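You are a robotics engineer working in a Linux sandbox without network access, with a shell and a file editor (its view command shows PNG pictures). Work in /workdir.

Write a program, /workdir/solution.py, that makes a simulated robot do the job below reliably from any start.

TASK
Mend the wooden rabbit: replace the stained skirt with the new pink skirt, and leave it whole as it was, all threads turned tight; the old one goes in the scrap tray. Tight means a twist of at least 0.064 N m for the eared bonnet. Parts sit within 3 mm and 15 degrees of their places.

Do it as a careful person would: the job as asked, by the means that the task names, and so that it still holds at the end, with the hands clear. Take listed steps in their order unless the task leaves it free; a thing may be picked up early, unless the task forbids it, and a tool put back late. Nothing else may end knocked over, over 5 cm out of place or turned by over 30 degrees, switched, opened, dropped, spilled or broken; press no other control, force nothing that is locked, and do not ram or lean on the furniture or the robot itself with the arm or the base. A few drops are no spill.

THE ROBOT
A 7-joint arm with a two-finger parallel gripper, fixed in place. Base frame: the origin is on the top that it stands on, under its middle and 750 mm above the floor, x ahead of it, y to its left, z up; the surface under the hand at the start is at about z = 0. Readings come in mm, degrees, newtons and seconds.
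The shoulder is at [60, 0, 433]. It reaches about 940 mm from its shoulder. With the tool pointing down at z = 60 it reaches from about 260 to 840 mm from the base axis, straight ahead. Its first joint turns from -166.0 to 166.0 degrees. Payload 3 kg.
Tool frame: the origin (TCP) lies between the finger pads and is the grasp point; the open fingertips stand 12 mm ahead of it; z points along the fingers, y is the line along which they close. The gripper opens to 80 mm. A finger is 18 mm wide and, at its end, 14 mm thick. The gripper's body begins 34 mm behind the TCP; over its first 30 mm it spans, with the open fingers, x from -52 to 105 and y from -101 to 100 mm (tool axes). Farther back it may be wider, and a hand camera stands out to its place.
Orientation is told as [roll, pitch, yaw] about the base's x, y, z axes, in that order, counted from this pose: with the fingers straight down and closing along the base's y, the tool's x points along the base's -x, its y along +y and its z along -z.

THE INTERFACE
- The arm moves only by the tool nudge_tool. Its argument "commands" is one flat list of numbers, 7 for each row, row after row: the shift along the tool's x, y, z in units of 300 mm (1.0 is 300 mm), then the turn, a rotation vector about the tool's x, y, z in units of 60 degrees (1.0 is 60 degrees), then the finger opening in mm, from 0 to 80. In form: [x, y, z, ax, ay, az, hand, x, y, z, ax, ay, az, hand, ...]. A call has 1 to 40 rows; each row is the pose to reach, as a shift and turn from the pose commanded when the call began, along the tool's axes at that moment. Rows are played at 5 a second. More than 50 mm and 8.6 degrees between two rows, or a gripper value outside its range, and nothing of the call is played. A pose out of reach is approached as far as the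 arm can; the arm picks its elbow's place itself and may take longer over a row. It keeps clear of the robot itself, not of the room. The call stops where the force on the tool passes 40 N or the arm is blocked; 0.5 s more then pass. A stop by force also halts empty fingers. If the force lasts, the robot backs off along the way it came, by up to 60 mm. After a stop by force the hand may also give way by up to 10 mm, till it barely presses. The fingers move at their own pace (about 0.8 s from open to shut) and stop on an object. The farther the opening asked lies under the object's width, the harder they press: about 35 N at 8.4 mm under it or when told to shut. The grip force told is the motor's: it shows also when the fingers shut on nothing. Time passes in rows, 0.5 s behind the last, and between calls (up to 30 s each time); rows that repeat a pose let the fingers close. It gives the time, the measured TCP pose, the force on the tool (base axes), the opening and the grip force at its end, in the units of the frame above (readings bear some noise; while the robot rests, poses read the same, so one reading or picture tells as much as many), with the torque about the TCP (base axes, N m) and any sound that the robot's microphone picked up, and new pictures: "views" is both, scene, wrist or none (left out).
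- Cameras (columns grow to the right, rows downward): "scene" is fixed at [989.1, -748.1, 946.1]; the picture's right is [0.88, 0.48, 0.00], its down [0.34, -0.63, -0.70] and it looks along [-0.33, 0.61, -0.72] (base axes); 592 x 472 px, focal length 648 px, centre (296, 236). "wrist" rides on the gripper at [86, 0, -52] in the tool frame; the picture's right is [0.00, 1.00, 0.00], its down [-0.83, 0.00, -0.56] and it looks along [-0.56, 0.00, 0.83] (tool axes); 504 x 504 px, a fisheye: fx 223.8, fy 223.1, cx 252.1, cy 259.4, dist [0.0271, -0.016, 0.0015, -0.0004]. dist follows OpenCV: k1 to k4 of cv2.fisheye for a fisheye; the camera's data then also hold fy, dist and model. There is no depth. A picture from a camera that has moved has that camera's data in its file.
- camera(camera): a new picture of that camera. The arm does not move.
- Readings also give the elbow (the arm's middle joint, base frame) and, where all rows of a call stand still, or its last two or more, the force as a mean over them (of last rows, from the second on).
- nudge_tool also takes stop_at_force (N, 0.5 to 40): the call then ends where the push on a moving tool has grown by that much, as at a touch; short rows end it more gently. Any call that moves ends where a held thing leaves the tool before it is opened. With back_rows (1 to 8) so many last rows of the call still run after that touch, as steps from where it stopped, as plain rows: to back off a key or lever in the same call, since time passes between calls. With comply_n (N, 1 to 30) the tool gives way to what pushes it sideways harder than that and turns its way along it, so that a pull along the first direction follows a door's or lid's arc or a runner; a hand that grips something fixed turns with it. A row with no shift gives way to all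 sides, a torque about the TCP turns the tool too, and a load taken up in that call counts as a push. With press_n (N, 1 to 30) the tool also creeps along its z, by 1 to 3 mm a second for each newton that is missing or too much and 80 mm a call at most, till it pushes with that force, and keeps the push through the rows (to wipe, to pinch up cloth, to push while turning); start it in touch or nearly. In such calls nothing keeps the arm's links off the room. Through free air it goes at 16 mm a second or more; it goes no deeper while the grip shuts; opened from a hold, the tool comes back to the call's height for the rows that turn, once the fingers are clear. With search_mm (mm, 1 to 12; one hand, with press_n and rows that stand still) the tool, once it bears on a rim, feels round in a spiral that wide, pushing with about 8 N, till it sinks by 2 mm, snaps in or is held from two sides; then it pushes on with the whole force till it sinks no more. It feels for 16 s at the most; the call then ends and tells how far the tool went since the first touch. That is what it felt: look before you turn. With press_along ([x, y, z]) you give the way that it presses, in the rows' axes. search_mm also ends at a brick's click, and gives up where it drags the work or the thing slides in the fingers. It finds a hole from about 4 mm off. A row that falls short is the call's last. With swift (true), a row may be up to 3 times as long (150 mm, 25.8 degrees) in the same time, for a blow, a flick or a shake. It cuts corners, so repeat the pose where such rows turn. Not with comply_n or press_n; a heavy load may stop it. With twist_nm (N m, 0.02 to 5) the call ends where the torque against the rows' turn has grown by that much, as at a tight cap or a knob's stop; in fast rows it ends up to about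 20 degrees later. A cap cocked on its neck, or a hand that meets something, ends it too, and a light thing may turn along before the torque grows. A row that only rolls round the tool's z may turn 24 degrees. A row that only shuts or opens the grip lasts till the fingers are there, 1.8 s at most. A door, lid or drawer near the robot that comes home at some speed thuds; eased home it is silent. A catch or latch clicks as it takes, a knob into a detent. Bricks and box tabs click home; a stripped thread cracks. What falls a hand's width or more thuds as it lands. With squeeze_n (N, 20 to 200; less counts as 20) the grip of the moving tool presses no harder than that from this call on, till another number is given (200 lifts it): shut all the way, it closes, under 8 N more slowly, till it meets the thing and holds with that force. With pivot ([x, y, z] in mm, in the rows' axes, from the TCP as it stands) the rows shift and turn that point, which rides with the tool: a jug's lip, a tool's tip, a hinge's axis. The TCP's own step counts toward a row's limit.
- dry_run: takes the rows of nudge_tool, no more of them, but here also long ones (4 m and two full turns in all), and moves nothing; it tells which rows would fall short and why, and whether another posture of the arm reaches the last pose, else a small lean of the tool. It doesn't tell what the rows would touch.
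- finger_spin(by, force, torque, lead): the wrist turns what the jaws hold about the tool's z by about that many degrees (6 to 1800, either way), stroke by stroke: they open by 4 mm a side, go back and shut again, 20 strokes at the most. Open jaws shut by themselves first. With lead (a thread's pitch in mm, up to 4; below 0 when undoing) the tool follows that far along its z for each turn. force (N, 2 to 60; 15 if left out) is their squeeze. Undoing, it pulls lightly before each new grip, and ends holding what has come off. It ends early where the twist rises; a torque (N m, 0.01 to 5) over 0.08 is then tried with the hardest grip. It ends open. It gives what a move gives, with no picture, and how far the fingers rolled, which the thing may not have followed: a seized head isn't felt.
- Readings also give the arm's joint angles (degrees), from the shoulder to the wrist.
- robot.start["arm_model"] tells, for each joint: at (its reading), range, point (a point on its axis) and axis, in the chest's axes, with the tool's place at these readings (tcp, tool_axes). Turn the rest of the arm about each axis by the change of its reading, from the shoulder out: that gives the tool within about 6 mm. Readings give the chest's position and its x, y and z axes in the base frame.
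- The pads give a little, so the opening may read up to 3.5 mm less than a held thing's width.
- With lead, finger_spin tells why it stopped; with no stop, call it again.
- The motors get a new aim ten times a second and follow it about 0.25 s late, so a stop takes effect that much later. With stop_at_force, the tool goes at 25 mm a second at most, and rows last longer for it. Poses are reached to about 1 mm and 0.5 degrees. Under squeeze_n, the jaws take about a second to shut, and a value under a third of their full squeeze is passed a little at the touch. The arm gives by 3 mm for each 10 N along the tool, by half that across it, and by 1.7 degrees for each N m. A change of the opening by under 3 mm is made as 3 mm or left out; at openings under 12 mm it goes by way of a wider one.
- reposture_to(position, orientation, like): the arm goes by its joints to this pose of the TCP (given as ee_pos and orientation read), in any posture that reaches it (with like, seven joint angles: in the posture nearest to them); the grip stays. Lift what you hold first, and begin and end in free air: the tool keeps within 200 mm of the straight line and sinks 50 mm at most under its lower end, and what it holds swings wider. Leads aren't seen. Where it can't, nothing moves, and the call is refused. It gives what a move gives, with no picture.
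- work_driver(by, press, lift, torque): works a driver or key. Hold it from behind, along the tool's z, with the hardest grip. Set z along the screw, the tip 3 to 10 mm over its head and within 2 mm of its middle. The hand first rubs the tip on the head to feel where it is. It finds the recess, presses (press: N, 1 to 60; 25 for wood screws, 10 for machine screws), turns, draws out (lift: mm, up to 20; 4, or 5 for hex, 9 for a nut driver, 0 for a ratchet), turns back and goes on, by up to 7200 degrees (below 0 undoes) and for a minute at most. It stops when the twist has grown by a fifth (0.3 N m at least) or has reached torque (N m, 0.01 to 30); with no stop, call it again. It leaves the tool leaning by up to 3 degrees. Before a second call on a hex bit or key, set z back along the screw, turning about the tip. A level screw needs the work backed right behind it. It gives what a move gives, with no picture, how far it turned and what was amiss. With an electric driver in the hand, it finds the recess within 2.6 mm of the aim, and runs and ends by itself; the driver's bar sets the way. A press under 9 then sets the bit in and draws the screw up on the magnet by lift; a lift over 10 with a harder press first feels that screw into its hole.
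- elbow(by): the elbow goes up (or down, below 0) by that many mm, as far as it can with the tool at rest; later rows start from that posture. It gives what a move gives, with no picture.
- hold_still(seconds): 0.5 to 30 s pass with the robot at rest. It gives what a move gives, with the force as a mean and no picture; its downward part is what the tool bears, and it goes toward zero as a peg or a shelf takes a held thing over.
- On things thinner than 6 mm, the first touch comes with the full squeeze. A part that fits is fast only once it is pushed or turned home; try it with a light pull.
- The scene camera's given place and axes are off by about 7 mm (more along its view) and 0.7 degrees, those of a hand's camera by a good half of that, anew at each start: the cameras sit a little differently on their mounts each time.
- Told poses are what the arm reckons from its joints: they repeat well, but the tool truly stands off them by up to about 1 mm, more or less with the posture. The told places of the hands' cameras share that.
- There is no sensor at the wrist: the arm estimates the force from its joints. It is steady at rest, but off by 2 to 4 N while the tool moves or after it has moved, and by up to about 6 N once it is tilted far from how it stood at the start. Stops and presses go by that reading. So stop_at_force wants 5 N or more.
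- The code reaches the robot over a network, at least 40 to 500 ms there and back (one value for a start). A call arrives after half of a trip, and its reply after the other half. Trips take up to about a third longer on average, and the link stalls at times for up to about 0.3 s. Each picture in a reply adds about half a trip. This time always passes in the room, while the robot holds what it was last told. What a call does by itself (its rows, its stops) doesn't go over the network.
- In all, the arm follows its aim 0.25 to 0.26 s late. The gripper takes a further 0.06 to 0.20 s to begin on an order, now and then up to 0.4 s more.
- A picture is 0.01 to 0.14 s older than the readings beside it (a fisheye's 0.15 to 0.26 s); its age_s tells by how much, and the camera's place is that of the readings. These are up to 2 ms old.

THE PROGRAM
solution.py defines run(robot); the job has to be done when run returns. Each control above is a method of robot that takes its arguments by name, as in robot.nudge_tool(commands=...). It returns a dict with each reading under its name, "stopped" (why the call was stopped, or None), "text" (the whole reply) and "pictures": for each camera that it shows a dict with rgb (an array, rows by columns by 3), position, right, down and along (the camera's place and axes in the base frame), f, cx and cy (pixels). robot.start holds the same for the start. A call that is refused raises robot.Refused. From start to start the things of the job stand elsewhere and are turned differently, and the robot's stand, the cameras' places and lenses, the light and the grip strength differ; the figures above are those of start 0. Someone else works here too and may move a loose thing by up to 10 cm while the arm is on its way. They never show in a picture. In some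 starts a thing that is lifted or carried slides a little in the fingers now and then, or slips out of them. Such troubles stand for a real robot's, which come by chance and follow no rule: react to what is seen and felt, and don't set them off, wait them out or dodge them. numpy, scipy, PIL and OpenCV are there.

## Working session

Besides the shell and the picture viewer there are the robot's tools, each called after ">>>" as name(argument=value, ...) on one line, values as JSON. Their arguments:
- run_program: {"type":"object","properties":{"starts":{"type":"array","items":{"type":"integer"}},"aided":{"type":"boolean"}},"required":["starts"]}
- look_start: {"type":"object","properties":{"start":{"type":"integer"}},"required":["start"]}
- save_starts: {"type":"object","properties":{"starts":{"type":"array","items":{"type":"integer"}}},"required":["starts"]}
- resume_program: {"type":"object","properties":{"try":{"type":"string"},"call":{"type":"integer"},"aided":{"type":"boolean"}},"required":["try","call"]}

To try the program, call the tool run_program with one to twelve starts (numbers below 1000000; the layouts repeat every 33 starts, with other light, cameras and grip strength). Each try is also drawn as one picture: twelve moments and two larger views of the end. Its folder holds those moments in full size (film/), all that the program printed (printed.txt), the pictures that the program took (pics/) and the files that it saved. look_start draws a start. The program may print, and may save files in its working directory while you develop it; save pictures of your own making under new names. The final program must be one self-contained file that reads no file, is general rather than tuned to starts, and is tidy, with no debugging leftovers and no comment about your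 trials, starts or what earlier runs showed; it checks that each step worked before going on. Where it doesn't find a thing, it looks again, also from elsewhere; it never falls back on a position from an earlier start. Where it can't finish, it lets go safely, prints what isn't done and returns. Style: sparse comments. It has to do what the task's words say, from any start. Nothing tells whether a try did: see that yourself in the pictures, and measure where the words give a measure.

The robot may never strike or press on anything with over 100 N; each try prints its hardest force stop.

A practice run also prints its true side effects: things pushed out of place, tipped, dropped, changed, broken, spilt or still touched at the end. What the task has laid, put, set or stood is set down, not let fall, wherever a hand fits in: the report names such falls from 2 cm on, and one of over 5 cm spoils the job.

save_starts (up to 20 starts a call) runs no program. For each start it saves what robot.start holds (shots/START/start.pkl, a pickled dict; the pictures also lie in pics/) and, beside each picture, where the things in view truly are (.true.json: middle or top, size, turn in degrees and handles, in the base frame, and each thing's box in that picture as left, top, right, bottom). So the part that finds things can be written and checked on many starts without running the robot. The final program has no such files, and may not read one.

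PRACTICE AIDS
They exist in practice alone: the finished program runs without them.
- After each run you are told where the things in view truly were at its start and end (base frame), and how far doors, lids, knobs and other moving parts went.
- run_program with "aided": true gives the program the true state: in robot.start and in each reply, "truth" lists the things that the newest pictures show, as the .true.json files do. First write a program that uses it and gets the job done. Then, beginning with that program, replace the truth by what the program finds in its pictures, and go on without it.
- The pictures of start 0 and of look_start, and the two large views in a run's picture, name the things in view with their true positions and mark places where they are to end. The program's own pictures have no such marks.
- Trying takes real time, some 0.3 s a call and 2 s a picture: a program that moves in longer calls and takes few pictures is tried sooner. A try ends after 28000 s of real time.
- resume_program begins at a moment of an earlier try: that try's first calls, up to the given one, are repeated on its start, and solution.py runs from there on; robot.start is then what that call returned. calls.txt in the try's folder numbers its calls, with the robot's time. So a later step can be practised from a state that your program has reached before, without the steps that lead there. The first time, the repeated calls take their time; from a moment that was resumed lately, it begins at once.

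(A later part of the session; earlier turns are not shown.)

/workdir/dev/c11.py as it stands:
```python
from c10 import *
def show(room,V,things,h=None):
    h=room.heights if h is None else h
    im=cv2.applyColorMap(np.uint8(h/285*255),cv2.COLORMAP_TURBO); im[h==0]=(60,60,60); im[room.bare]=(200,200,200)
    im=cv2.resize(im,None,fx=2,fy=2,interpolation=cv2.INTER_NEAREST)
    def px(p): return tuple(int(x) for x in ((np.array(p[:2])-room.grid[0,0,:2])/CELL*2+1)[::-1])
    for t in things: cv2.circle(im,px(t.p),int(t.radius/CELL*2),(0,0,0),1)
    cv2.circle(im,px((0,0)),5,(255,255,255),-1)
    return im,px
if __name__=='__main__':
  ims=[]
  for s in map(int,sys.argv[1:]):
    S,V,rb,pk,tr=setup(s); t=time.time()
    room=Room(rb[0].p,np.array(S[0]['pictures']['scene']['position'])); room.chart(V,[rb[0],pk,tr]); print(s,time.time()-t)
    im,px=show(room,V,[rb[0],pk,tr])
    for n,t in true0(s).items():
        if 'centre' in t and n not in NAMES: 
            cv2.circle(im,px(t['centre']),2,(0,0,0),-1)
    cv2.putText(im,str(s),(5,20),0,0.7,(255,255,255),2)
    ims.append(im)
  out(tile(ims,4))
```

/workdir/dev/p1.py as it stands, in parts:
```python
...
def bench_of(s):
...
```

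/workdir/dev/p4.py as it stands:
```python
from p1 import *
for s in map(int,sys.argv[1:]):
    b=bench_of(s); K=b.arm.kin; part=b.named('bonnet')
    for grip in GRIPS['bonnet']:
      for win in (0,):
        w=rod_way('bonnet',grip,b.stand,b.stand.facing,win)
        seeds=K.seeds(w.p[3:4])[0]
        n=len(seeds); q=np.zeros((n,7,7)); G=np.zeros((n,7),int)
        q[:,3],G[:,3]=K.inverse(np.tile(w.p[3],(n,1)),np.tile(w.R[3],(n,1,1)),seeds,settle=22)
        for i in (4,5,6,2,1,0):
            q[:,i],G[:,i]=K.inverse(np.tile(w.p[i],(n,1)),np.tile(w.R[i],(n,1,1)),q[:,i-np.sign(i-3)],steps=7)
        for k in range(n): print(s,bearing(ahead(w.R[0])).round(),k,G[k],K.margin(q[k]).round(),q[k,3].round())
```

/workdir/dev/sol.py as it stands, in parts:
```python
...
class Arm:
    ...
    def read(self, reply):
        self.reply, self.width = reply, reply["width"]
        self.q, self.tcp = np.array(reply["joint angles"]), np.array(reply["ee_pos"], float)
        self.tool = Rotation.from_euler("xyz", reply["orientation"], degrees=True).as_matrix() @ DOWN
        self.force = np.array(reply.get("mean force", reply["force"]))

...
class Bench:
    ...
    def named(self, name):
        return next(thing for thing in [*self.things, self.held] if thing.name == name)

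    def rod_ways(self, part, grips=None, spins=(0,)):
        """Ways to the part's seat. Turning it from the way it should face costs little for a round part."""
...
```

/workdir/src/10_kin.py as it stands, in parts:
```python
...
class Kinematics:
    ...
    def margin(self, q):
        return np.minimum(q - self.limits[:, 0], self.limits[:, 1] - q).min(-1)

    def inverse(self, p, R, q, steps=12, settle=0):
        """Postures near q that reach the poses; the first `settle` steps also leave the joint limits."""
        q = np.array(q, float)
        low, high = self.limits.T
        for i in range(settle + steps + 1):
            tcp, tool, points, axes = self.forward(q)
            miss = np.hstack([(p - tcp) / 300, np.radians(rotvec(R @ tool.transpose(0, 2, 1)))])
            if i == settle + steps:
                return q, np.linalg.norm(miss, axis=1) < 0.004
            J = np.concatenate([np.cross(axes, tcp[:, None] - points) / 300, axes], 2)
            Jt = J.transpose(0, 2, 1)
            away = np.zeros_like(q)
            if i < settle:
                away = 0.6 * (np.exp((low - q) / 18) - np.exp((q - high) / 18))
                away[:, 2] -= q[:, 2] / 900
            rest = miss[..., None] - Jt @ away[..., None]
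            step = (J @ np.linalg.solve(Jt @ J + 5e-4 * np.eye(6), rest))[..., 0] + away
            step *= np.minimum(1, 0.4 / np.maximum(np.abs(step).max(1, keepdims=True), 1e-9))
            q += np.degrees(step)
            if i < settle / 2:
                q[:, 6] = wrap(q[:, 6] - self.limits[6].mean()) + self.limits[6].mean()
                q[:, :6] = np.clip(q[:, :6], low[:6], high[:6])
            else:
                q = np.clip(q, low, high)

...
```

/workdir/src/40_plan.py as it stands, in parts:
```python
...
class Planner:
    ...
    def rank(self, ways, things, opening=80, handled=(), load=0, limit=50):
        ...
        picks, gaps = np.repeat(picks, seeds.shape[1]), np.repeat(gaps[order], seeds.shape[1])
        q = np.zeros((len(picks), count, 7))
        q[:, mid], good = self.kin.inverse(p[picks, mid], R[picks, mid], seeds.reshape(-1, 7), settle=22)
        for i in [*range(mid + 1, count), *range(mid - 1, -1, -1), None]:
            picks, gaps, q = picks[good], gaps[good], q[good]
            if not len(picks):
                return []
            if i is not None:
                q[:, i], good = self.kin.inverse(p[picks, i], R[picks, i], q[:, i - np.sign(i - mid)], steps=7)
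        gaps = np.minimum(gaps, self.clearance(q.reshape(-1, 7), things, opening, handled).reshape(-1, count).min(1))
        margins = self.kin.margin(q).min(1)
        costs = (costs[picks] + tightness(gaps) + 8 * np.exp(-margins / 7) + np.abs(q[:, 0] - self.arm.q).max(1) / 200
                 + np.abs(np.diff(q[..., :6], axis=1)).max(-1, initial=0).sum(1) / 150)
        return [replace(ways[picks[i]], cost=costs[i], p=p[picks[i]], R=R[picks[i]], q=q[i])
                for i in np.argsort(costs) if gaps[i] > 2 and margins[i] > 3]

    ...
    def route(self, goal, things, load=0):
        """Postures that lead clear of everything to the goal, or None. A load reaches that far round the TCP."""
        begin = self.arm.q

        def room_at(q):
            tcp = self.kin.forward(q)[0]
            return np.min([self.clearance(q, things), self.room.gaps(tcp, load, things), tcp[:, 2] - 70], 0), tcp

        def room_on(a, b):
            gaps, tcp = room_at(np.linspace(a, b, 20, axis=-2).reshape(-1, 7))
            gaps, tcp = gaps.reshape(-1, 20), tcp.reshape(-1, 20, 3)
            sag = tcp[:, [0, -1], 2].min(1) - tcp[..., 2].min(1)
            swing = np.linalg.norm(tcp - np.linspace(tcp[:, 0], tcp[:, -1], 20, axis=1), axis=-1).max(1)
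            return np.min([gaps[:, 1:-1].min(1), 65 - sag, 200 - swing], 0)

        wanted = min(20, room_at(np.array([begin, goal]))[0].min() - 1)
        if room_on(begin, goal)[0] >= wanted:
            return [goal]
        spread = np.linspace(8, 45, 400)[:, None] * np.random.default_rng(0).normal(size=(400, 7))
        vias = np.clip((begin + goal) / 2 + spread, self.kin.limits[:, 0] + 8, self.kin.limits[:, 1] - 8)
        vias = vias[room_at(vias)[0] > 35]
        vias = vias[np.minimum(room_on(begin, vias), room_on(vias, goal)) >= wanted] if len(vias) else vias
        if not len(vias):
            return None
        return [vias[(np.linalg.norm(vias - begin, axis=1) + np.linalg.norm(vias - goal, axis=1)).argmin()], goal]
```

```bash
cd /workdir && python - <<'E'
def sub(f,a,b):
    s=open(f).read(); assert s.count(a)==1,(f,a,s.count(a)); open(f,'w').write(s.replace(a,b))
sub('src/10_kin.py','''            away = np.zeros_like(q)
            if i < settle:
''','''            away = 0.25 * (np.exp((low - q) / 3) - np.exp((q - high) / 3)) * (i < settle + steps - 3)
            if i < settle:
''')
sub('src/10_kin.py','''"""Postures near q that reach the poses; the first `settle` steps also leave the joint limits."""''','''"""Postures near q that reach the poses; the first `settle` steps also seek the middle of the ranges."""''')
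sub('src/40_plan.py','q[:, i - np.sign(i - mid)], steps=7)','q[:, i - np.sign(i - mid)])')
s=open('src/40_plan.py').read()
i=s.index('        spread = np.linspace(8, 45, 400)')
s=s[:i]+'''        spread = np.linspace(8, 45, 300)[:, None] * np.random.default_rng(0).normal(size=(3, 300, 7))
        vias = np.vstack([(begin + goal) / 2 + spread[0], begin + spread[1] / 2, goal + spread[2] / 2])
        vias = np.clip(vias, self.kin.limits[:, 0] + 8, self.kin.limits[:, 1] - 8)
        vias = vias[room_at(vias)[0] > 35]
        vias = vias[np.argsort(length(begin, vias) + length(vias, goal))[:250]]
        if not len(vias):
            return None
        outward, inward = room_on(begin, vias) >= wanted, room_on(vias, goal) >= wanted
        if (outward & inward).any():
            return [vias[outward & inward][0], goal]
        first, second = (vias[i] for i in np.nonzero(outward[:, None] & inward))
        picks = np.argsort(length(begin, first) + 2 * length(first, second) + length(second, goal))[:250]
        picks = picks[room_on(first[picks], second[picks]) >= wanted] if len(picks) else picks
        return [first[picks[0]], second[picks[0]], goal] if len(picks) else None
'''
s=s.replace('''        wanted = min(20,''','''        def length(a, b):
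            return np.linalg.norm(a - b, axis=-1)

        wanted = min(20,''')
open('src/40_plan.py','w').write(s)
E
cd dev && python p1.py 0 7 8 10 11 15 30 13 16 18 && cat > p5.py <<'E'
from p1 import *
for s in map(int,sys.argv[1:]):
    b=bench_of(s); t=time.time()
    ws=b.rod_ways(b.named('bonnet'))
    for w in ws[:4]:
        r=b.planner.route(w.q[0],b.things); print(s,'%.1f'%w.cost,w.choice[2],w.q[0].round(),b.arm.kin.margin(w.q).round(),None if r is None else len(r),'%.1fs'%(time.time()-t))
E
python p5.py 8 10 11 15 30
```

```text
 0 bonn 0.7(-141,90) head 2.4( -51,45) coll 2.3( -81,45) bodi 1.5( -51,40) stai 3.0(  84,20) pink 1.1(  99,33) tray 3.4( 180,55) pick 0.7(  60,33) steep 0.5(  60,60) 0.9s
 7 bonn 2.1(-172,90) head 2.5(  98,45) coll 2.4(-172,45) bodi 1.5(  98,40) stai 0.8(  98,20) pink 1.0(  98,33) tray 3.2( -90,55) pick   ----     steep 3.7(-120,90) 0.8s
 8 bonn   ----     head 3.5(-121,45) coll 2.4( 164,45) bodi 2.6(-116,40) stai 0.8( 149,20) pink 0.9( 164,33) tray 3.2(  90,55) pick   ----     steep 2.6(-150,60) 0.9s
10 bonn   ----     head 2.6(-126,45) coll 2.4( 174,45) bodi 1.6(-126,40) stai 1.3(  99,20) pink 1.4( 129,33) tray 3.2( -90,55) pick   ----     steep   ----     0.7s
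11 bonn 6.9( -68,90) head 3.5(  37,45) coll 2.8(  82,45) bodi 2.2(  22,40) stai 1.1(  37,20) pink 1.3(  67,33) tray 3.2(-180,55) pick 1.7( -75,33) steep 1.0( 105,90) 0.8s
15 bonn   ----     head 3.3( 157,45) coll 2.5(-143,45) bodi 2.3( 142,40) stai 1.2( 142,20) pink 1.5( 142,33) tray 3.3( -45,55) pick   ----     steep   ----     0.6s
30 bonn 9.3( -10,90) head 4.2(  95,45) coll 2.7( 170,45) bodi 3.4(  90,40) stai 0.8( 155,20) pink 1.1( 155,33) tray 3.3( -90,55) pick   ----     steep 4.9(-120,75) 0.8s
13 bonn 2.3( 141,90) head 2.3(-129,45) coll 2.4( 156,45) bodi 1.9(-119,40) stai 1.3(  81,20) pink 1.6(  81,33) tray 3.2(  90,55) pick 1.5( 135,33) steep 2.8( 165,45) 0.9s
16 bonn 1.5(-171,90) head 2.4(  99,45) coll 2.3( 129,45) bodi 1.5(  99,40) stai 1.9( 114,20) pink 2.0( 114,33) tray 3.2(  90,55) pick 2.6(  90,33) steep 2.4(  60,75) 0.8s
18 bonn 2.3(-166,90) head 2.7( 104,45) coll 2.3( 179,45) bodi 1.7( 104,40) stai 1.6( 104,20) pink 1.6(  89,33) tray 3.3(  90,55) pick 5.7(  60,33) steep 4.2(  75,45) 0.9s
11 6.9 60 [ -17.   11.  -97.  160. -152.  -24.  -73.] [9. 3. 4. 8. 3. 9. 4.] 2 0.5s
11 6.9 60 [ -17.   11.  -97.  160. -151.  -24.  -73.] [9. 3. 4. 8. 3. 9. 4.] 2 0.8s
11 6.9 0 [ -17.    9.  -96.  159. -156.  -23.  -67.] [8. 6. 8. 8. 3. 9. 4.] 2 1.2s
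11 7.1 -60 [ -17.    8.  -95.  159. -159.  -23.  -64.] [5. 6. 8. 8. 3. 9. 4.] 2 1.6s
30 9.3 0 [  88.   10. -118.  164. -157.  -22.  -41.] [ 7.  7.  9.  9.  4. 10.  4.] 3 0.6s
30 9.5 0 [-128.   10.  117.  164.  157.  -22.   21.] [7. 7. 9. 9. 5. 8. 4.] 2 1.0s
30 10.3 60 [  81.   14. -114.  165. -147.  -24.  -54.] [ 9.  4.  5.  9.  4. 10.  4.] None 1.3s
30 10.4 60 [  81.   14. -114.  165. -147.  -24.  -54.] [ 9.  4.  5.  9.  4. 10.  4.] None 1.7s
```

```bash
cd /workdir && sed -i 's|away = 0.25 \* (np.exp((low - q) / 3) - np.exp((q - high) / 3))|away = 1.2 * (np.exp((low - q) / 4) - np.exp((q - high) / 4))|' src/10_kin.py && cd dev && sed -i 's/,steps=7)/)/' p4.py && python p4.py 8 10 15 | grep -E "^[0-9]+ [-0-9.]+ [3-6]" ; python p5.py 8 10 11 15 30
```

```text
8 -16.0 3 [0 1 1 1 1 1 1] [0. 3. 3. 3. 3. 3. 0.] [-125.   57.   90.  171.  -84.   57. -120.]
8 -16.0 4 [0 1 1 1 1 1 1] [0. 3. 3. 3. 3. 3. 0.] [  55.  -48.  -87.  171.  -79.   49. -121.]
8 -16.0 5 [1 1 1 1 0 1 1] [9. 6. 8. 8. 0. 8. 6.] [-55.  16.  58. 150. 147. -25.  48.]
8 -16.0 6 [1 1 1 1 1 1 1] [9. 5. 8. 8. 6. 9. 9.] [  43.   16.  -58.  150. -146.  -25.  -30.]
8 164.0 3 [1 1 1 1 1 1 1] [13.  3.  3.  3.  3.  3.  3.] [-68. -45.  86. 171.  78.  46. -40.]
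8 164.0 4 [1 1 1 1 0 0 1] [13.  2.  2.  1.  0.  0.  2.] [ 50. -30. -78. 173. -67.  32.  53.]
8 164.0 5 [1 1 1 1 1 1 1] [2. 6. 8. 8. 9. 6. 3.] [ -56.   16.   59.  150.  146.  -25. -131.]
8 164.0 6 [1 1 1 1 1 1 0] [2. 6. 9. 9. 7. 9. 0.] [  33.   13.  -47.  149. -155.  -24. -199.]
10 -36.0 3 [0 1 1 1 1 1 1] [0. 4. 5. 4. 4. 5. 5.] [-117.   52.   91.  170.  -81.   53.  -94.]
10 -36.0 4 [0 1 1 1 1 1 1] [0. 4. 4. 4. 4. 4. 5.] [ 63. -45. -87. 170. -78.  47. -95.]
10 -36.0 5 [1 1 1 1 0 1 1] [8. 5. 7. 7. 0. 8. 6.] [-46.  16.  54. 148. 148. -26.  72.]
10 -36.0 6 [1 1 1 1 1 1 1] [8. 5. 7. 7. 6. 8. 8.] [  46.   17.  -56.  148. -147.  -26.   -3.]
10 144.0 3 [1 1 1 1 1 1 1] [13.  4.  4.  4.  5.  4.  4.] [-64. -45.  87. 170.  77.  46. -14.]
10 144.0 4 [1 1 1 1 0 0 0] [12.  3.  3.  1.  0.  0.  0.] [ 51. -20. -68. 173. -53.  23.  71.]
10 144.0 5 [1 1 1 1 1 1 1] [2. 5. 7. 7. 8. 6. 6.] [ -47.   17.   56.  148.  147.  -26. -106.]
10 144.0 6 [1 1 1 1 1 1 0] [2. 5. 8. 8. 6. 8. 0.] [  44.   16.  -52.  148. -150.  -25. -179.]
15 52.0 3 [1 1 1 1 1 1 1] [8. 5. 7. 7. 8. 6. 6.] [ -4.  16.  55. 148. 148. -26.  27.]
15 52.0 4 [0 1 1 1 1 1 0] [0. 4. 4. 4. 4. 4. 0.] [ 105.  -45.  -87.  170.  -78.   46. -141.]
15 52.0 5 [1 1 1 1 1 1 1] [8. 5. 7. 7. 8. 6. 6.] [ -5.  17.  56. 148. 147. -26.  28.]
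15 52.0 6 [1 1 1 1 1 1 1] [8. 5. 7. 7. 6. 8. 8.] [  89.   17.  -56.  148. -147.  -26.  -48.]
15 -128.0 3 [1 1 1 1 1 1 1] [14.  4.  4.  4.  4.  4.  4.] [-21. -40.  86. 170.  75.  42. -58.]
15 -128.0 4 [1 1 1 1 1 1 1] [13.  3.  3.  2.  0.  3.  4.] [ 99. -25. -76. 172. -62.  28.  31.]
15 -128.0 5 [1 1 1 1 1 1 0] [1. 5. 7. 7. 8. 6. 0.] [  -6.   17.   57.  149.  146.  -26. -151.]
15 -128.0 6 [0 1 1 1 0 1 1] [0. 0. 2. 3. 0. 2. 8.] [ 102.   24.  -72.  151. -130.  -30.  114.]
8 5.3 0 [  84.   13.  -99.  161. -149.  -24.  -28.] [9. 5. 8. 8. 6. 9. 9.] 2 0.5s
8 5.3 60 [-92.  13.  99. 161. 149. -24.  52.] [9. 6. 8. 8. 9. 6. 6.] 3 1.0s
8 5.4 60 [  84.   13.  -99.  161. -149.  -25.  -28.] [8. 5. 7. 8. 6. 9. 9.] 2 1.4s
8 5.4 60 [  84.   13.  -99.  161. -149.  -25.  -28.] [8. 5. 7. 8. 6. 9. 9.] 2 1.7s
10 5.1 60 [-67.  12.  85. 157. 151. -25.  80.] [8. 5. 8. 7. 8. 6. 6.] 2 0.4s
10 5.1 0 [  84.   12.  -85.  157. -151.  -25.    8.] [8. 5. 7. 7. 6. 8. 8.] 2 0.8s
10 5.2 60 [  84.   12.  -85.  157. -151.  -25.    8.] [8. 5. 6. 7. 6. 8. 8.] 2 1.2s
10 5.6 0 [-79. -55.  89. 161.  77.  58. -20.] [13.  4.  4.  4.  5.  4.  4.] 1 1.2s
11 5.0 0 [ -17.   13.  -98.  160. -149.  -25.  -76.] [8. 6. 8. 8. 7. 9. 9.] 2 0.4s
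11 5.0 -60 [ -17.   13.  -98.  160. -149.  -25.  -76.] [8. 6. 9. 8. 7. 9. 9.] 2 0.8s
11 5.8 60 [ -17.   12.  -98.  160. -149.  -25.  -76.] [8. 6. 7. 8. 7. 9. 5.] 2 1.2s
11 5.8 60 [ -17.   12.  -98.  160. -149.  -25.  -76.] [8. 6. 7. 8. 7. 9. 5.] 2 1.6s
15 5.3 0 [ 123.   13.  -94.  159. -149.  -25.  -52.] [8. 5. 7. 7. 6. 8. 8.] None 0.5s
15 5.3 60 [-44.  12.  94. 159. 149. -25.  26.] [8. 5. 8. 7. 8. 6. 6.] 2 0.9s
15 5.3 0 [-44.  13.  94. 159. 149. -25.  26.] [8. 5. 7. 7. 8. 6. 6.] 2 1.3s
15 5.3 -60 [ 123.   13.  -94.  159. -149.  -25.  -52.] [8. 5. 8. 7. 6. 8. 8.] None 1.7s
30 6.4 -60 [ -60.   17.   52.  142.  153.  -30. -156.] [ 3.  7.  8.  9. 10.  7.  7.] 1 0.1s
30 8.1 0 [  84.   12. -115.  165. -151.  -23.  -49.] [ 9.  7.  9.  9.  7. 10. 10.] None 0.5s
30 8.1 -60 [  84.   12. -115.  165. -151.  -23.  -49.] [ 9.  7. 10.  9.  7. 10. 10.] None 0.8s
30 8.1 60 [-124.   12.  115.  165.  151.  -23.   29.] [ 9.  7. 10.  9. 10.  7.  7.] 2 1.2s
```

```bash
cd /workdir && cat dev/e6.py dev/e7.py dev/e8.py; for r in 008 009 010; do echo == $r; cut -c1-220 runs/${r}_start0/printed.txt | head -40; done
```

```text
def run(robot):
    a=Arm(robot); K=Kin(robot.start)
    def rod():
        c=np.array(truth(a.last,'rabbit stand')['centre']); c[2]=0; return c
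    def U(h): return np.array([np.cos(np.radians(h)),np.sin(np.radians(h)),0])
    def pick(name,c,z,dip,h=90):
        a.move(c-U(h)*50+[0,0,max(z+30,230)],aim(h,dip),grip=80)
        a.move(c-U(h)*50+[0,0,z+20],views='wrist'); a.move(c+[0,0,z],step=8,stop_at_force=8); brief(a,'at '+name,name,'stand')
        a.move(grip=0,hold=5,squeeze_n=35,views='wrist'); brief(a,'shut',name,'stand')
    def thread(name,off,ztop,zend):
        c=rod()+off
        a.move([a.cp[0],a.cp[1],ztop+12],step=15); a.move(c+[0,0,ztop+12],views='wrist'); brief(a,'over',name,'stand')
        r=a.move(c+[0,0,ztop-12],step=2,stop_at_force=6); brief(a,'on',name,'stand')
        r=a.move(c+[0,0,zend-2],step=5,stop_at_force=8); brief(a,'down',name,'stand')
        a.move(grip=80,hold=3); u=a.cR[:,2].copy(); u[2]=0; a.move(a.cp-unit(u)*50+[0,0,15]); brief(a,'off',name,'stand')
        a.move([a.cp[0],a.cp[1],230])
    c=rod()
    pick('stained',c,72,20)
    r=a.move(c+[0,0,236],step=8,views='wrist'); brief(a,'lift','stained','stand')
    if r['stopped']: return
    a.move([660,125,236],aim(60,30)); a.move([660,125,80]); a.move([660,125,44],step=2,stop_at_force=5,views='both');brief(a,'tray','stained','stand')
    a.move(grip=80,hold=3); a.move(a.cp+[0,0,60]);brief(a,'tray','stained','stand'); a.move([660,125,236])
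    pick('pink',np.array([700,-213,0.]),50,20,h=30)
    a.move([700,-213,236],step=15); a.move([660,-100,236],aim(90,20))
    thread('pink',[1.5,0,0],221,72)
    pick('bodice',np.array([620,-170,0.]),27,40,h=120)
    thread('bodice',[0,2,0],198,99)
    pick('collar',np.array([560,-150,0.]),16,45,h=90)
    thread('collar',[-2.5,0,0],187,126)
    pick('wooden',np.array([641,-326,0.]),21,45,h=-90+180)
    a.move([641,-326,204],step=15); a.move([641,-200,204],aim(129,45))
    thread('wooden',[0,0,0],192,141)
    a.save()
def run(robot):
    a=Arm(robot); K=Kin(robot.start)
    c=np.array([640.3,-31,0]); b=np.array([560,-331,0.])
    a.move([640,-200,280]); p=b+[0,0,200]
    q,e,m=K.ik(p,top(0),[-30,20,0,120,0,40,-30]); a.posture(p,top(0),q)
    a.move(b+[0,0,80],grip=50); a.move(b+[0,0,38],step=10); a.move(grip=0,hold=5,squeeze_n=35); brief(a,'shut','bonnet')
    a.move(b+[0,0,260]); a.move(c+[0,0,260],top(90)); a.move(c+[0,0,215],views='wrist'); brief(a,'over','bonnet','stand')
    a.move(c+[0,0,196],step=1,stop_at_force=5); brief(a,'on','bonnet','stand')
    for k in range(9):
        for j in range(2):
            r=a.spin(-90,-0.31,twist_nm=0.1); brief(a,'spun','bonnet','stand')
            if r['stopped']: print(r['stopped'])
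        a.move(grip=50,hold=3); brief(a,'open','bonnet','stand')
        if abs(truth(a.last,'rabbit stand')['yaw']-39)>8: break
        y=truth(a.last,'eared bonnet')['yaw']; y=(y%180)
        z=truth(a.last,'eared bonnet')['foot_top_z'][0]
        cur=euler_of(a.cR)[2]
        a.spin((y-cur)%360,0,rate=20); a.move(c+[0,0,z+38]); a.move(grip=0,hold=5); brief(a,'shut','bonnet','stand')
    a.save()
def run(robot):
    a=Arm(robot)
    c=np.array([640,-31.3,0])
    a.move(c+[0,-50,230],aim(90,20)); a.move(c+[0,-50,90])
    def rel(): 
        t=truth(a.last,'stained skirt'); return 'w%.1f ff%.0f tcp-top %.1f t%d F%s %s'%(a.last['width'],a.last['finger_force'],a.p[2]-t['centre'][2]-25,t['tilt'],a.last['force'],(a.last['stopped'] or '')[:30])
    for z,sq,du in [(75,200,0),(75,35,0),(74,22,0),(77,35,0),(76,35,-4),(76,35,4),(73,35,0),(76,35,1.5)]:
        off=np.array([0,du,0]) if du!=1.5 else np.array([1.5,0,0])
        a.move(c+off+[0,0,z],step=10); a.move(grip=0,hold=6,squeeze_n=sq); s=rel()
        r=a.move(c+off+[0,0,z+15],step=3); s+=' | '+rel()
        if not r['stopped']:
            r=a.move(c+off+[0,0,z+90],step=8); s+=' | '+rel()
        if not r['stopped']:
            a.take(robot.hold_still(seconds=6)); s+=' | '+rel()
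            a.move(c+off+[0,0,z+3],step=10)
        print(z,sq,du,s)
        a.move(grip=60,hold=3)
== 008
at stained t200.1 p[640.4, -30.4, 71.7] yaw-89.4 F[0.1, -3.1, 0.0] T[-0.08, -0.22, -0.08] w79.9 ff0 j7 27 stop= | stained [640, -31, 47] y39 t0 | stand [640, -31, 86] y39 t0
shut t202.4 p[640.4, -30.5, 71.9] yaw-89.5 F[0.1, -3.0, 0.4] T[-0.11, -0.19, -0.1] w38.8 ff35 j7 27 stop= | stained [641, -31, 47] y39 t0 | stand [640, -31, 86] y39 t0
lift t207.5 p[640.0, -30.2, 236.3] yaw-89.5 F[0.5, -2.7, 0.1] T[-0.07, -0.15, -0.14] w36.4 ff34 j7 35 stop= | stained [640, -32, 208] y39 t1 | stand [640, -31, 86] y39 t0
tray t214.2 p[660.0, 125.9, 60.5] yaw-120.1 F[-0.5, -3.1, 1.9] T[0.0, -0.17, 0.22] w36.4 ff34 j7 19 stop=stopped in row 12: the force on the tool chan | stained [657, 120, 33] y9 t9 | stand [640, -31, 86] y39 t0
tray t217.5 p[660.2, 125.6, 120.3] yaw-120.2 F[-0.1, -2.6, -0.1] T[0.09, -0.06, 0.04] w79.9 ff0 j7 24 stop= | stained [657, 119, 29] y10 t0 | stand [640, -31, 86] y39 t0
at pink t226.5 p[700.9, -212.6, 49.9] yaw-149.9 F[0.2, -1.3, 1.0] T[0.02, -0.02, 0.1] w79.9 ff0 j7 24 stop= | pink [700, -213, 25] y13 t0 | stand [640, -31, 86] y39 t0
shut t228.8 p[701.0, -212.6, 50.2] yaw-149.8 F[0.5, -0.8, 2.4] T[0.03, -0.02, 0.17] w38.1 ff35 j7 24 stop= | pink [700, -213, 25] y12 t0 | stand [640, -31, 86] y39 t0
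over t237.3 p[642.1, -31.2, 233.2] yaw-89.8 F[-0.3, -2.8, 0.3] T[-0.04, -0.21, -0.08] w35.7 ff35 j7 35 stop= | pink [642, -33, 204] y71 t0 | stand [640, -31, 86] y39 t0
on t239.6 p[641.3, -30.2, 223.2] yaw-90.2 F[-1.3, -2.1, 1.5] T[-0.22, -0.08, 0.08] w35.7 ff35 j7 35 stop=stopped in row 7: the force on the tool chang | pink [641, -32, 194] y71 t0 | stand [640, -31, 86] y39 t0
down t240.7 p[641.6, -30.6, 223.4] yaw-90.5 F[-1.2, -3.1, 1.9] T[-0.03, -0.08, -0.18] w35.4 ff35 j7 35 stop=stopped in row 2: the force on the tool chang | pink [642, -32, 194] y71 t2 | stand [640, -31, 86] y39 t0
off t244.0 p[642.5, -81.3, 237.8] yaw-89.9 F[0.3, -2.8, 0.5] T[-0.07, -0.05, -0.01] w79.6 ff0 j7 36 stop= | pink [640, -31, 47] y70 t0 | stand [640, -31, 86] y39 t0
at bodice t252.5 p[621.2, -170.7, 27.0] yaw-60.0 F[-0.8, -2.3, 1.0] T[-0.13, -0.26, -0.06] w79.6 ff0 j7 20 stop= | bodice [622, -174, 19] y39 t0 | stand [640, -31, 86] y39 t0
shut t254.7 p[621.1, -170.8, 27.0] yaw-60.1 F[-0.9, -2.4, 1.1] T[-0.13, -0.23, -0.08] w49.3 ff35 j7 20 stop= | bodice [623, -173, 19] y39 t0 | stand [640, -31, 86] y39 t0
over t259.9 p[640.7, -28.9, 209.0] yaw-60.0 F[-0.6, -1.2, 0.2] T[-0.11, -0.34, 0.09] w49.3 ff35 j7 30 stop= | bodice [643, -32, 201] y39 t0 | stand [640, -31, 86] y39 t0
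on t262.4 p[640.8, -29.8, 196.4] yaw-60.1 F[0.2, -2.2, 1.3] T[-0.19, -0.18, 0.21] w49.3 ff35 j7 30 stop=stopped in row 8: the force on the tool chang | bodice [643, -33, 189] y39 t0 | stand [640, -31, 86] y39 t0
down t267.2 p[640.5, -30.7, 99.0] yaw-60.2 F[-0.6, -5.6, 4.4] T[-0.02, -0.06, 0.11] w49.3 ff35 j7 26 stop= | bodice [642, -33, 91] y39 t0 | stand [640, -31, 86] y39 t0
off t270.7 p[664.5, -71.5, 111.8] yaw-60.1 F[-0.5, -2.6, 1.4] T[-0.09, -0.22, -0.13] w79.9 ff0 j7 28 stop= | bodice [643, -34, 91] y39 t0 | stand [640, -31, 86] y39 t0
at collar t279.1 p[560.3, -148.7, 16.1] yaw-89.8 F[1.1, -1.9, 0.9] T[-0.2, -0.03, 0.35] w79.9 ff0 j7 20 stop= | collar [560, -150, 5] y35 t0 | stand [640, -31, 86] y39 t0
shut t281.5 p[560.2, -148.8, 16.0] yaw-89.8 F[1.1, -1.9, 1.1] T[-0.18, -0.02, 0.33] w42.5 ff35 j7 20 stop= | collar [560, -150, 5] y35 t0 | stand [640, -31, 86] y39 t0
over t286.7 p[637.3, -30.7, 199.4] yaw-89.8 F[-0.6, -2.5, 1.8] T[-0.18, -0.43, -0.18] w42.5 ff35 j7 40 stop= | collar [637, -32, 188] y35 t0 | stand [640, -31, 86] y39 t0
on t289.5 p[638.8, -31.1, 185.6] yaw-89.8 F[-0.5, -2.5, 2.3] T[-0.21, -0.25, -0.08] w42.5 ff35 j7 39 stop=stopped in row 10: the force on the tool chan | collar [639, -32, 175] y35 t0 | stand [640, -31, 86] y39 t0
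down t290.7 p[638.4, -30.8, 185.9] yaw-89.7 F[0.7, -2.3, 1.5] T[-0.13, -0.14, 0.04] w42.5 ff35 j7 39 stop=stopped in row 3: the force on the tool chang | collar [638, -32, 175] y35 t0 | stand [640, -31, 86] y39 t0
off t293.8 p[637.4, -80.2, 199.8] yaw-89.6 F[0.0, -1.8, 0.3] T[-0.14, 0.01, 0.11] w79.9 ff0 j7 38 stop= | collar [640, -32, 115] y36 t0 | stand [640, -31, 86] y39 t0
at wooden t305.1 p[641.5, -325.8, 20.8] yaw-90.3 F[-1.2, -2.8, 0.8] T[0.02, -0.35, -0.14] w79.9 ff0 j7 36 stop= | wooden [641, -330, 20] y-1 t0 | stand [640, -31, 86] y39 t0
shut t307.6 p[641.6, -325.7, 20.6] yaw-90.3 F[-1.1, -2.6, 1.0] T[0.02, -0.32, -0.16] w43.9 ff35 j7 36 stop= | wooden [641, -330, 20] y-1 t0 | stand [640, -31, 86] y39 t0
over t316.2 p[641.1, -30.0, 203.6] yaw-51.3 F[-1.3, -2.8, -0.6] T[-0.08, -0.41, -0.13] w43.9 ff34 j7 28 stop= | wooden [644, -34, 203] y38 t0 | stand [640, -31, 86] y39 t0
on t319.6 p[640.5, -30.0, 179.3] yaw-51.4 F[-0.7, -3.6, 0.3] T[0.03, -0.16, -0.08] w43.9 ff35 j7 28 stop= | wooden [643, -34, 179] y38 t0 | stand [640, -31, 86] y39 t0
down t322.2 p[640.8, -30.3, 140.6] yaw-51.3 F[-2.3, -2.6, 5.7] T[0.11, -0.19, 0.01] w43.9 ff35 j7 26 stop= | wooden [643, -34, 140] y38 t0 | stand [640, -31, 86] y39 t0
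off t325.8 p[672.3, -69.7, 153.4] yaw-51.4 F[-1.1, -2.4, -0.5] T[-0.1, -0.11, -0.15] w79.9 ff0 j7 28 stop= | wooden [643, -34, 140] y38 t0 | stand [640, -31, 86] y39 t0
== 009
shut t341.9 p[559.4, -330.9, 38.3] yaw0.1 F[-0.2, -0.7, 1.2] T[-0.12, -0.14, 0.12] w5.8 ff35 j7 -37 stop= {'stops so far': '2, the hardest at 41 N'} | bonnet [560, -331, 33] y0 t0
over t348.7 p[640.2, -31.5, 215.4] yaw89.9 F[0.2, -1.8, 1.9] T[0.04, -0.13, 0.23] w5.8 ff35 j7 -86 stop= {'stops so far': '2, the hardest at 41 N'} | bonnet [640, -30, 211] y90 t3 | stand [621, 52, 86] y16 t0
on t353.5 p[640.6, -30.7, 196.0] yaw89.9 F[0.6, -1.6, 0.8] T[0.08, -0.14, 0.0] w5.8 ff34 j7 -85 stop= {'stops so far': '2, the hardest at 41 N'} | bonnet [641, -29, 192] y90 t3 | stand [621, 52, 86] y16 t0
spun t354.7 p[640.6, -30.6, 195.7] yaw80.1 F[-0.9, -1.1, 0.0] T[-0.11, -0.31, 0.03] w5.8 ff35 j7 -76 stop=stopped in row 3: the torque grew by the amou {'stops so far': '2, the hardest at 41 N'} | bonnet [641, -29, 191] 
stopped in row 3: the torque grew by the amount asked; the commanded pose is now the measured one
spun t357.6 p[640.4, -31.1, 195.4] yaw25.7 F[0.1, -1.1, 1.0] T[-0.04, -0.16, 0.04] w5.8 ff35 j7 -27 stop=stopped in row 8: the torque grew by the amou {'stops so far': '2, the hardest at 41 N'} | bonnet [642, -31, 191] y
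stopped in row 8: the torque grew by the amount asked; the commanded pose is now the measured one
open t359.5 p[640.3, -31.1, 195.3] yaw25.3 F[0.2, -1.2, 0.9] T[0.0, -0.08, 0.11] w50.0 ff0 j7 -27 stop= {'stops so far': '2, the hardest at 41 N'} | bonnet [643, -31, 33] y25 t0 | stand [621, 52, 86] y16 t0
== 010
75 200 0 w36.0 ff35 tcp-top 3.8 t0 F[0.7, -3.0, 1.4]  | w35.7 ff35 tcp-top 4.1 t1 F[-0.1, -2.4, -0.1]  | w35.7 ff35 tcp-top 4.1 t1 F[-0.7, -3.1, 0.6]  | w35.7 ff35 tcp-top 4.0 t1 F[-0.6, -3.1, 0.6] 
75 35 0 w36.4 ff35 tcp-top 3.2 t0 F[-0.4, -2.7, 0.7]  | w35.4 ff31 tcp-top 4.8 t1 F[-0.8, -2.4, -0.7]  | w35.4 ff31 tcp-top 4.6 t1 F[0.1, -2.4, 0.0]  | w35.4 ff31 tcp-top 5.4 t1 F[-0.1, -2.5, -0.1] 
74 22 0 w37.1 ff19 tcp-top 2.3 t0 F[-0.9, -2.9, 0.2]  | w37.1 ff20 tcp-top 2.2 t0 F[-1.0, -2.5, -1.1]  | w23.5 ff0 tcp-top 46.4 t0 F[-0.6, -3.2, 0.6] stopped in row 4: the held thi
77 35 0 w35.7 ff35 tcp-top 4.7 t0 F[0.4, -2.8, 0.8]  | w5.8 ff35 tcp-top 13.3 t0 F[2.2, -3.4, -1.0] stopped in row 4: the held thi
76 35 -4 w36.4 ff35 tcp-top 4.7 t0 F[-0.8, -4.2, 0.4]  | w36.0 ff35 tcp-top 5.4 t1 F[-1.2, -3.0, -1.1]  | w36.0 ff35 tcp-top 5.4 t1 F[-1.6, -0.4, -0.2]  | w36.0 ff35 tcp-top 5.2 t1 F[-1.4, -0.3, -0.6] 
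76 35 4 w35.0 ff35 tcp-top 4.5 t0 F[0.0, -3.0, 1.3]  | w5.8 ff16 tcp-top 13.6 t0 F[-1.9, -3.6, 2.0] stopped in row 4: the held thi
73 35 0 w37.4 ff35 tcp-top 1.6 t0 F[0.1, -1.9, 1.2]  | w37.1 ff34 tcp-top 1.7 t1 F[-0.7, -3.1, -0.4]  | w37.1 ff34 tcp-top 2.0 t1 F[0.3, -2.5, 0.1]  | w37.1 ff35 tcp-top 2.0 t1 F[0.3, -2.6, 0.1] 
76 35 1.5 w35.7 ff34 tcp-top 4.3 t0 F[-3.2, -3.4, 4.1]  | w33.0 ff33 tcp-top 8.4 t1 F[-4.4, -2.3, -1.1]  | w33.0 ff32 tcp-top 8.7 t1 F[-1.9, -2.0, 0.3]  | w33.0 ff33 tcp-top 8.7 t1 F[-2.1, -2.0, 0.6] 
```

```bash
cd /workdir && cat dev/e9.py; cut -c1-260 runs/011_start0/printed.txt | head -40; grep -h "left the tool" -r runs/010_start0/calls.txt runs/010_start0/printed.txt | head -3; head -20 runs/010_start0/calls.txt | cut -c1-250
```

```text
def run(robot):
    a=Arm(robot)
    c=np.array([640,-31.3,0])
    a.move(c+[0,-50,230],aim(90,20)); a.move(c+[0,-50,90]); a.move(c+[0,0,70],step=10)
    def rel(): 
        t=truth(a.last,'stained skirt'); st=truth(a.last,'rabbit stand'); return 'z%.1f w%.1f ff%.0f tcp-bot %.1f t%d st%s/%d F%s %s'%(a.p[2],a.last['width'],a.last['finger_force'],a.p[2]-t['centre'][2]+25,t['tilt'],[int(v) for v in st['centre']],st['tilt'],a.last['force'],(a.last['stopped'] or '')[:30])
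    for z in (62,58,55,52,49,46,43,40,37):
        r=a.move(c+[0,0,z],step=2,stop_at_force=6); 
        if r['stopped']: print('stop',rel()); break
        a.move(grip=0,hold=4,squeeze_n=200); print(rel()); a.move(grip=66,hold=2)
    a.move(c+[0,0,43],step=3); a.move(grip=0,hold=4,views='wrist')
    a.move(c+[0,0,90],step=5); print('lift',rel())
    for d in (25,30,35,40,45):
        a.move(c+[0,0,90+(d-20)],aim(90,d),turn=2); print('pivot',d,rel())
    a.move(c+[0,0,205],step=8,views='wrist'); print('off',rel())
    a.move(c+[0,0,115],step=3,stop_at_force=8); print('on',rel())
    a.move(c+[0,0,90],aim(90,20),turn=2); print('pivot',rel())
    a.move(c+[0,0,40],step=3,stop_at_force=8); print('down',rel())
    a.save()
z62.6 w44.2 ff35 tcp-bot 40.6 t0 st[640, -31, 86]/0 F[-0.6, -3.5, 1.7] 
z58.6 w46.6 ff34 tcp-bot 36.6 t0 st[640, -31, 86]/0 F[-0.8, -3.9, 1.4] 
z55.2 w48.6 ff34 tcp-bot 33.2 t0 st[640, -31, 86]/0 F[-0.6, -3.0, 2.1] 
z52.6 w50.3 ff35 tcp-bot 30.6 t0 st[640, -31, 86]/0 F[0.2, -2.6, 0.7] 
z48.9 w52.4 ff35 tcp-bot 26.9 t0 st[640, -31, 86]/0 F[0.0, -2.5, 2.0] 
z46.6 w54.1 ff35 tcp-bot 24.6 t0 st[640, -31, 86]/0 F[-0.3, -2.8, 1.7] 
z43.1 w54.7 ff35 tcp-bot 21.1 t0 st[640, -31, 86]/0 F[-0.5, -2.7, 0.5] 
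z40.0 w54.7 ff35 tcp-bot 18.0 t0 st[640, -31, 86]/0 F[0.1, -3.3, 0.6] 
z37.5 w54.7 ff35 tcp-bot 15.5 t0 st[640, -31, 86]/0 F[0.6, -3.5, 1.0] 
lift z89.7 w54.7 ff35 tcp-bot 20.7 t0 st[640, -31, 86]/0 F[0.1, -4.1, -0.5] 
pivot 25 z94.5 w54.7 ff35 tcp-bot 21.5 t2 st[640, -31, 86]/0 F[-0.9, -0.7, -1.2] 
pivot 30 z100.2 w54.7 ff35 tcp-bot 21.2 t2 st[640, -33, 86]/0 F[2.4, -3.0, -0.9] 
pivot 35 z105.3 w54.7 ff35 tcp-bot 21.3 t2 st[640, -33, 86]/0 F[0.1, -2.7, 1.1] 
pivot 40 z110.4 w54.7 ff35 tcp-bot 20.4 t2 st[640, -35, 86]/0 F[1.0, -4.0, -0.7] 
pivot 45 z114.2 w54.7 ff35 tcp-bot 20.2 t6 st[640, -36, 88]/3 F[-1.1, -1.0, -4.0] 
off z205.6 w54.7 ff35 tcp-bot 20.6 t6 st[642, -41, 86]/0 F[0.5, -2.8, -0.2] 
on z190.5 w54.7 ff35 tcp-bot 20.5 t6 st[642, -42, 86]/0 F[-0.1, -1.8, 1.6] stopped in row 7: the force on
pivot z90.6 w54.4 ff34 tcp-bot 19.6 t2 st[641, -36, 86]/0 F[1.8, -7.0, 2.2] 
down z42.0 w54.4 ff34 tcp-bot 20.0 t0 st[641, -35, 86]/0 F[-0.7, -5.6, 7.0] 
1 2.4 s nudge_tool
2 5.9 s nudge_tool
3 7.4 s nudge_tool
4 10.6 s nudge_tool
5 15.9 s nudge_tool
6 17.2 s nudge_tool
7 18.4 s nudge_tool
8 20.7 s nudge_tool
9 23.3 s nudge_tool
10 26.5 s nudge_tool
11 31.8 s nudge_tool
12 33.1 s nudge_tool
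13 34.3 s nudge_tool
14 36.2 s nudge_tool
15 38.7 s nudge_tool
16 41.7 s nudge_tool
17 47.1 s nudge_tool
18 48.4 s nudge_tool
19 49.6 s nudge_tool
20 51.5 s nudge_tool
```

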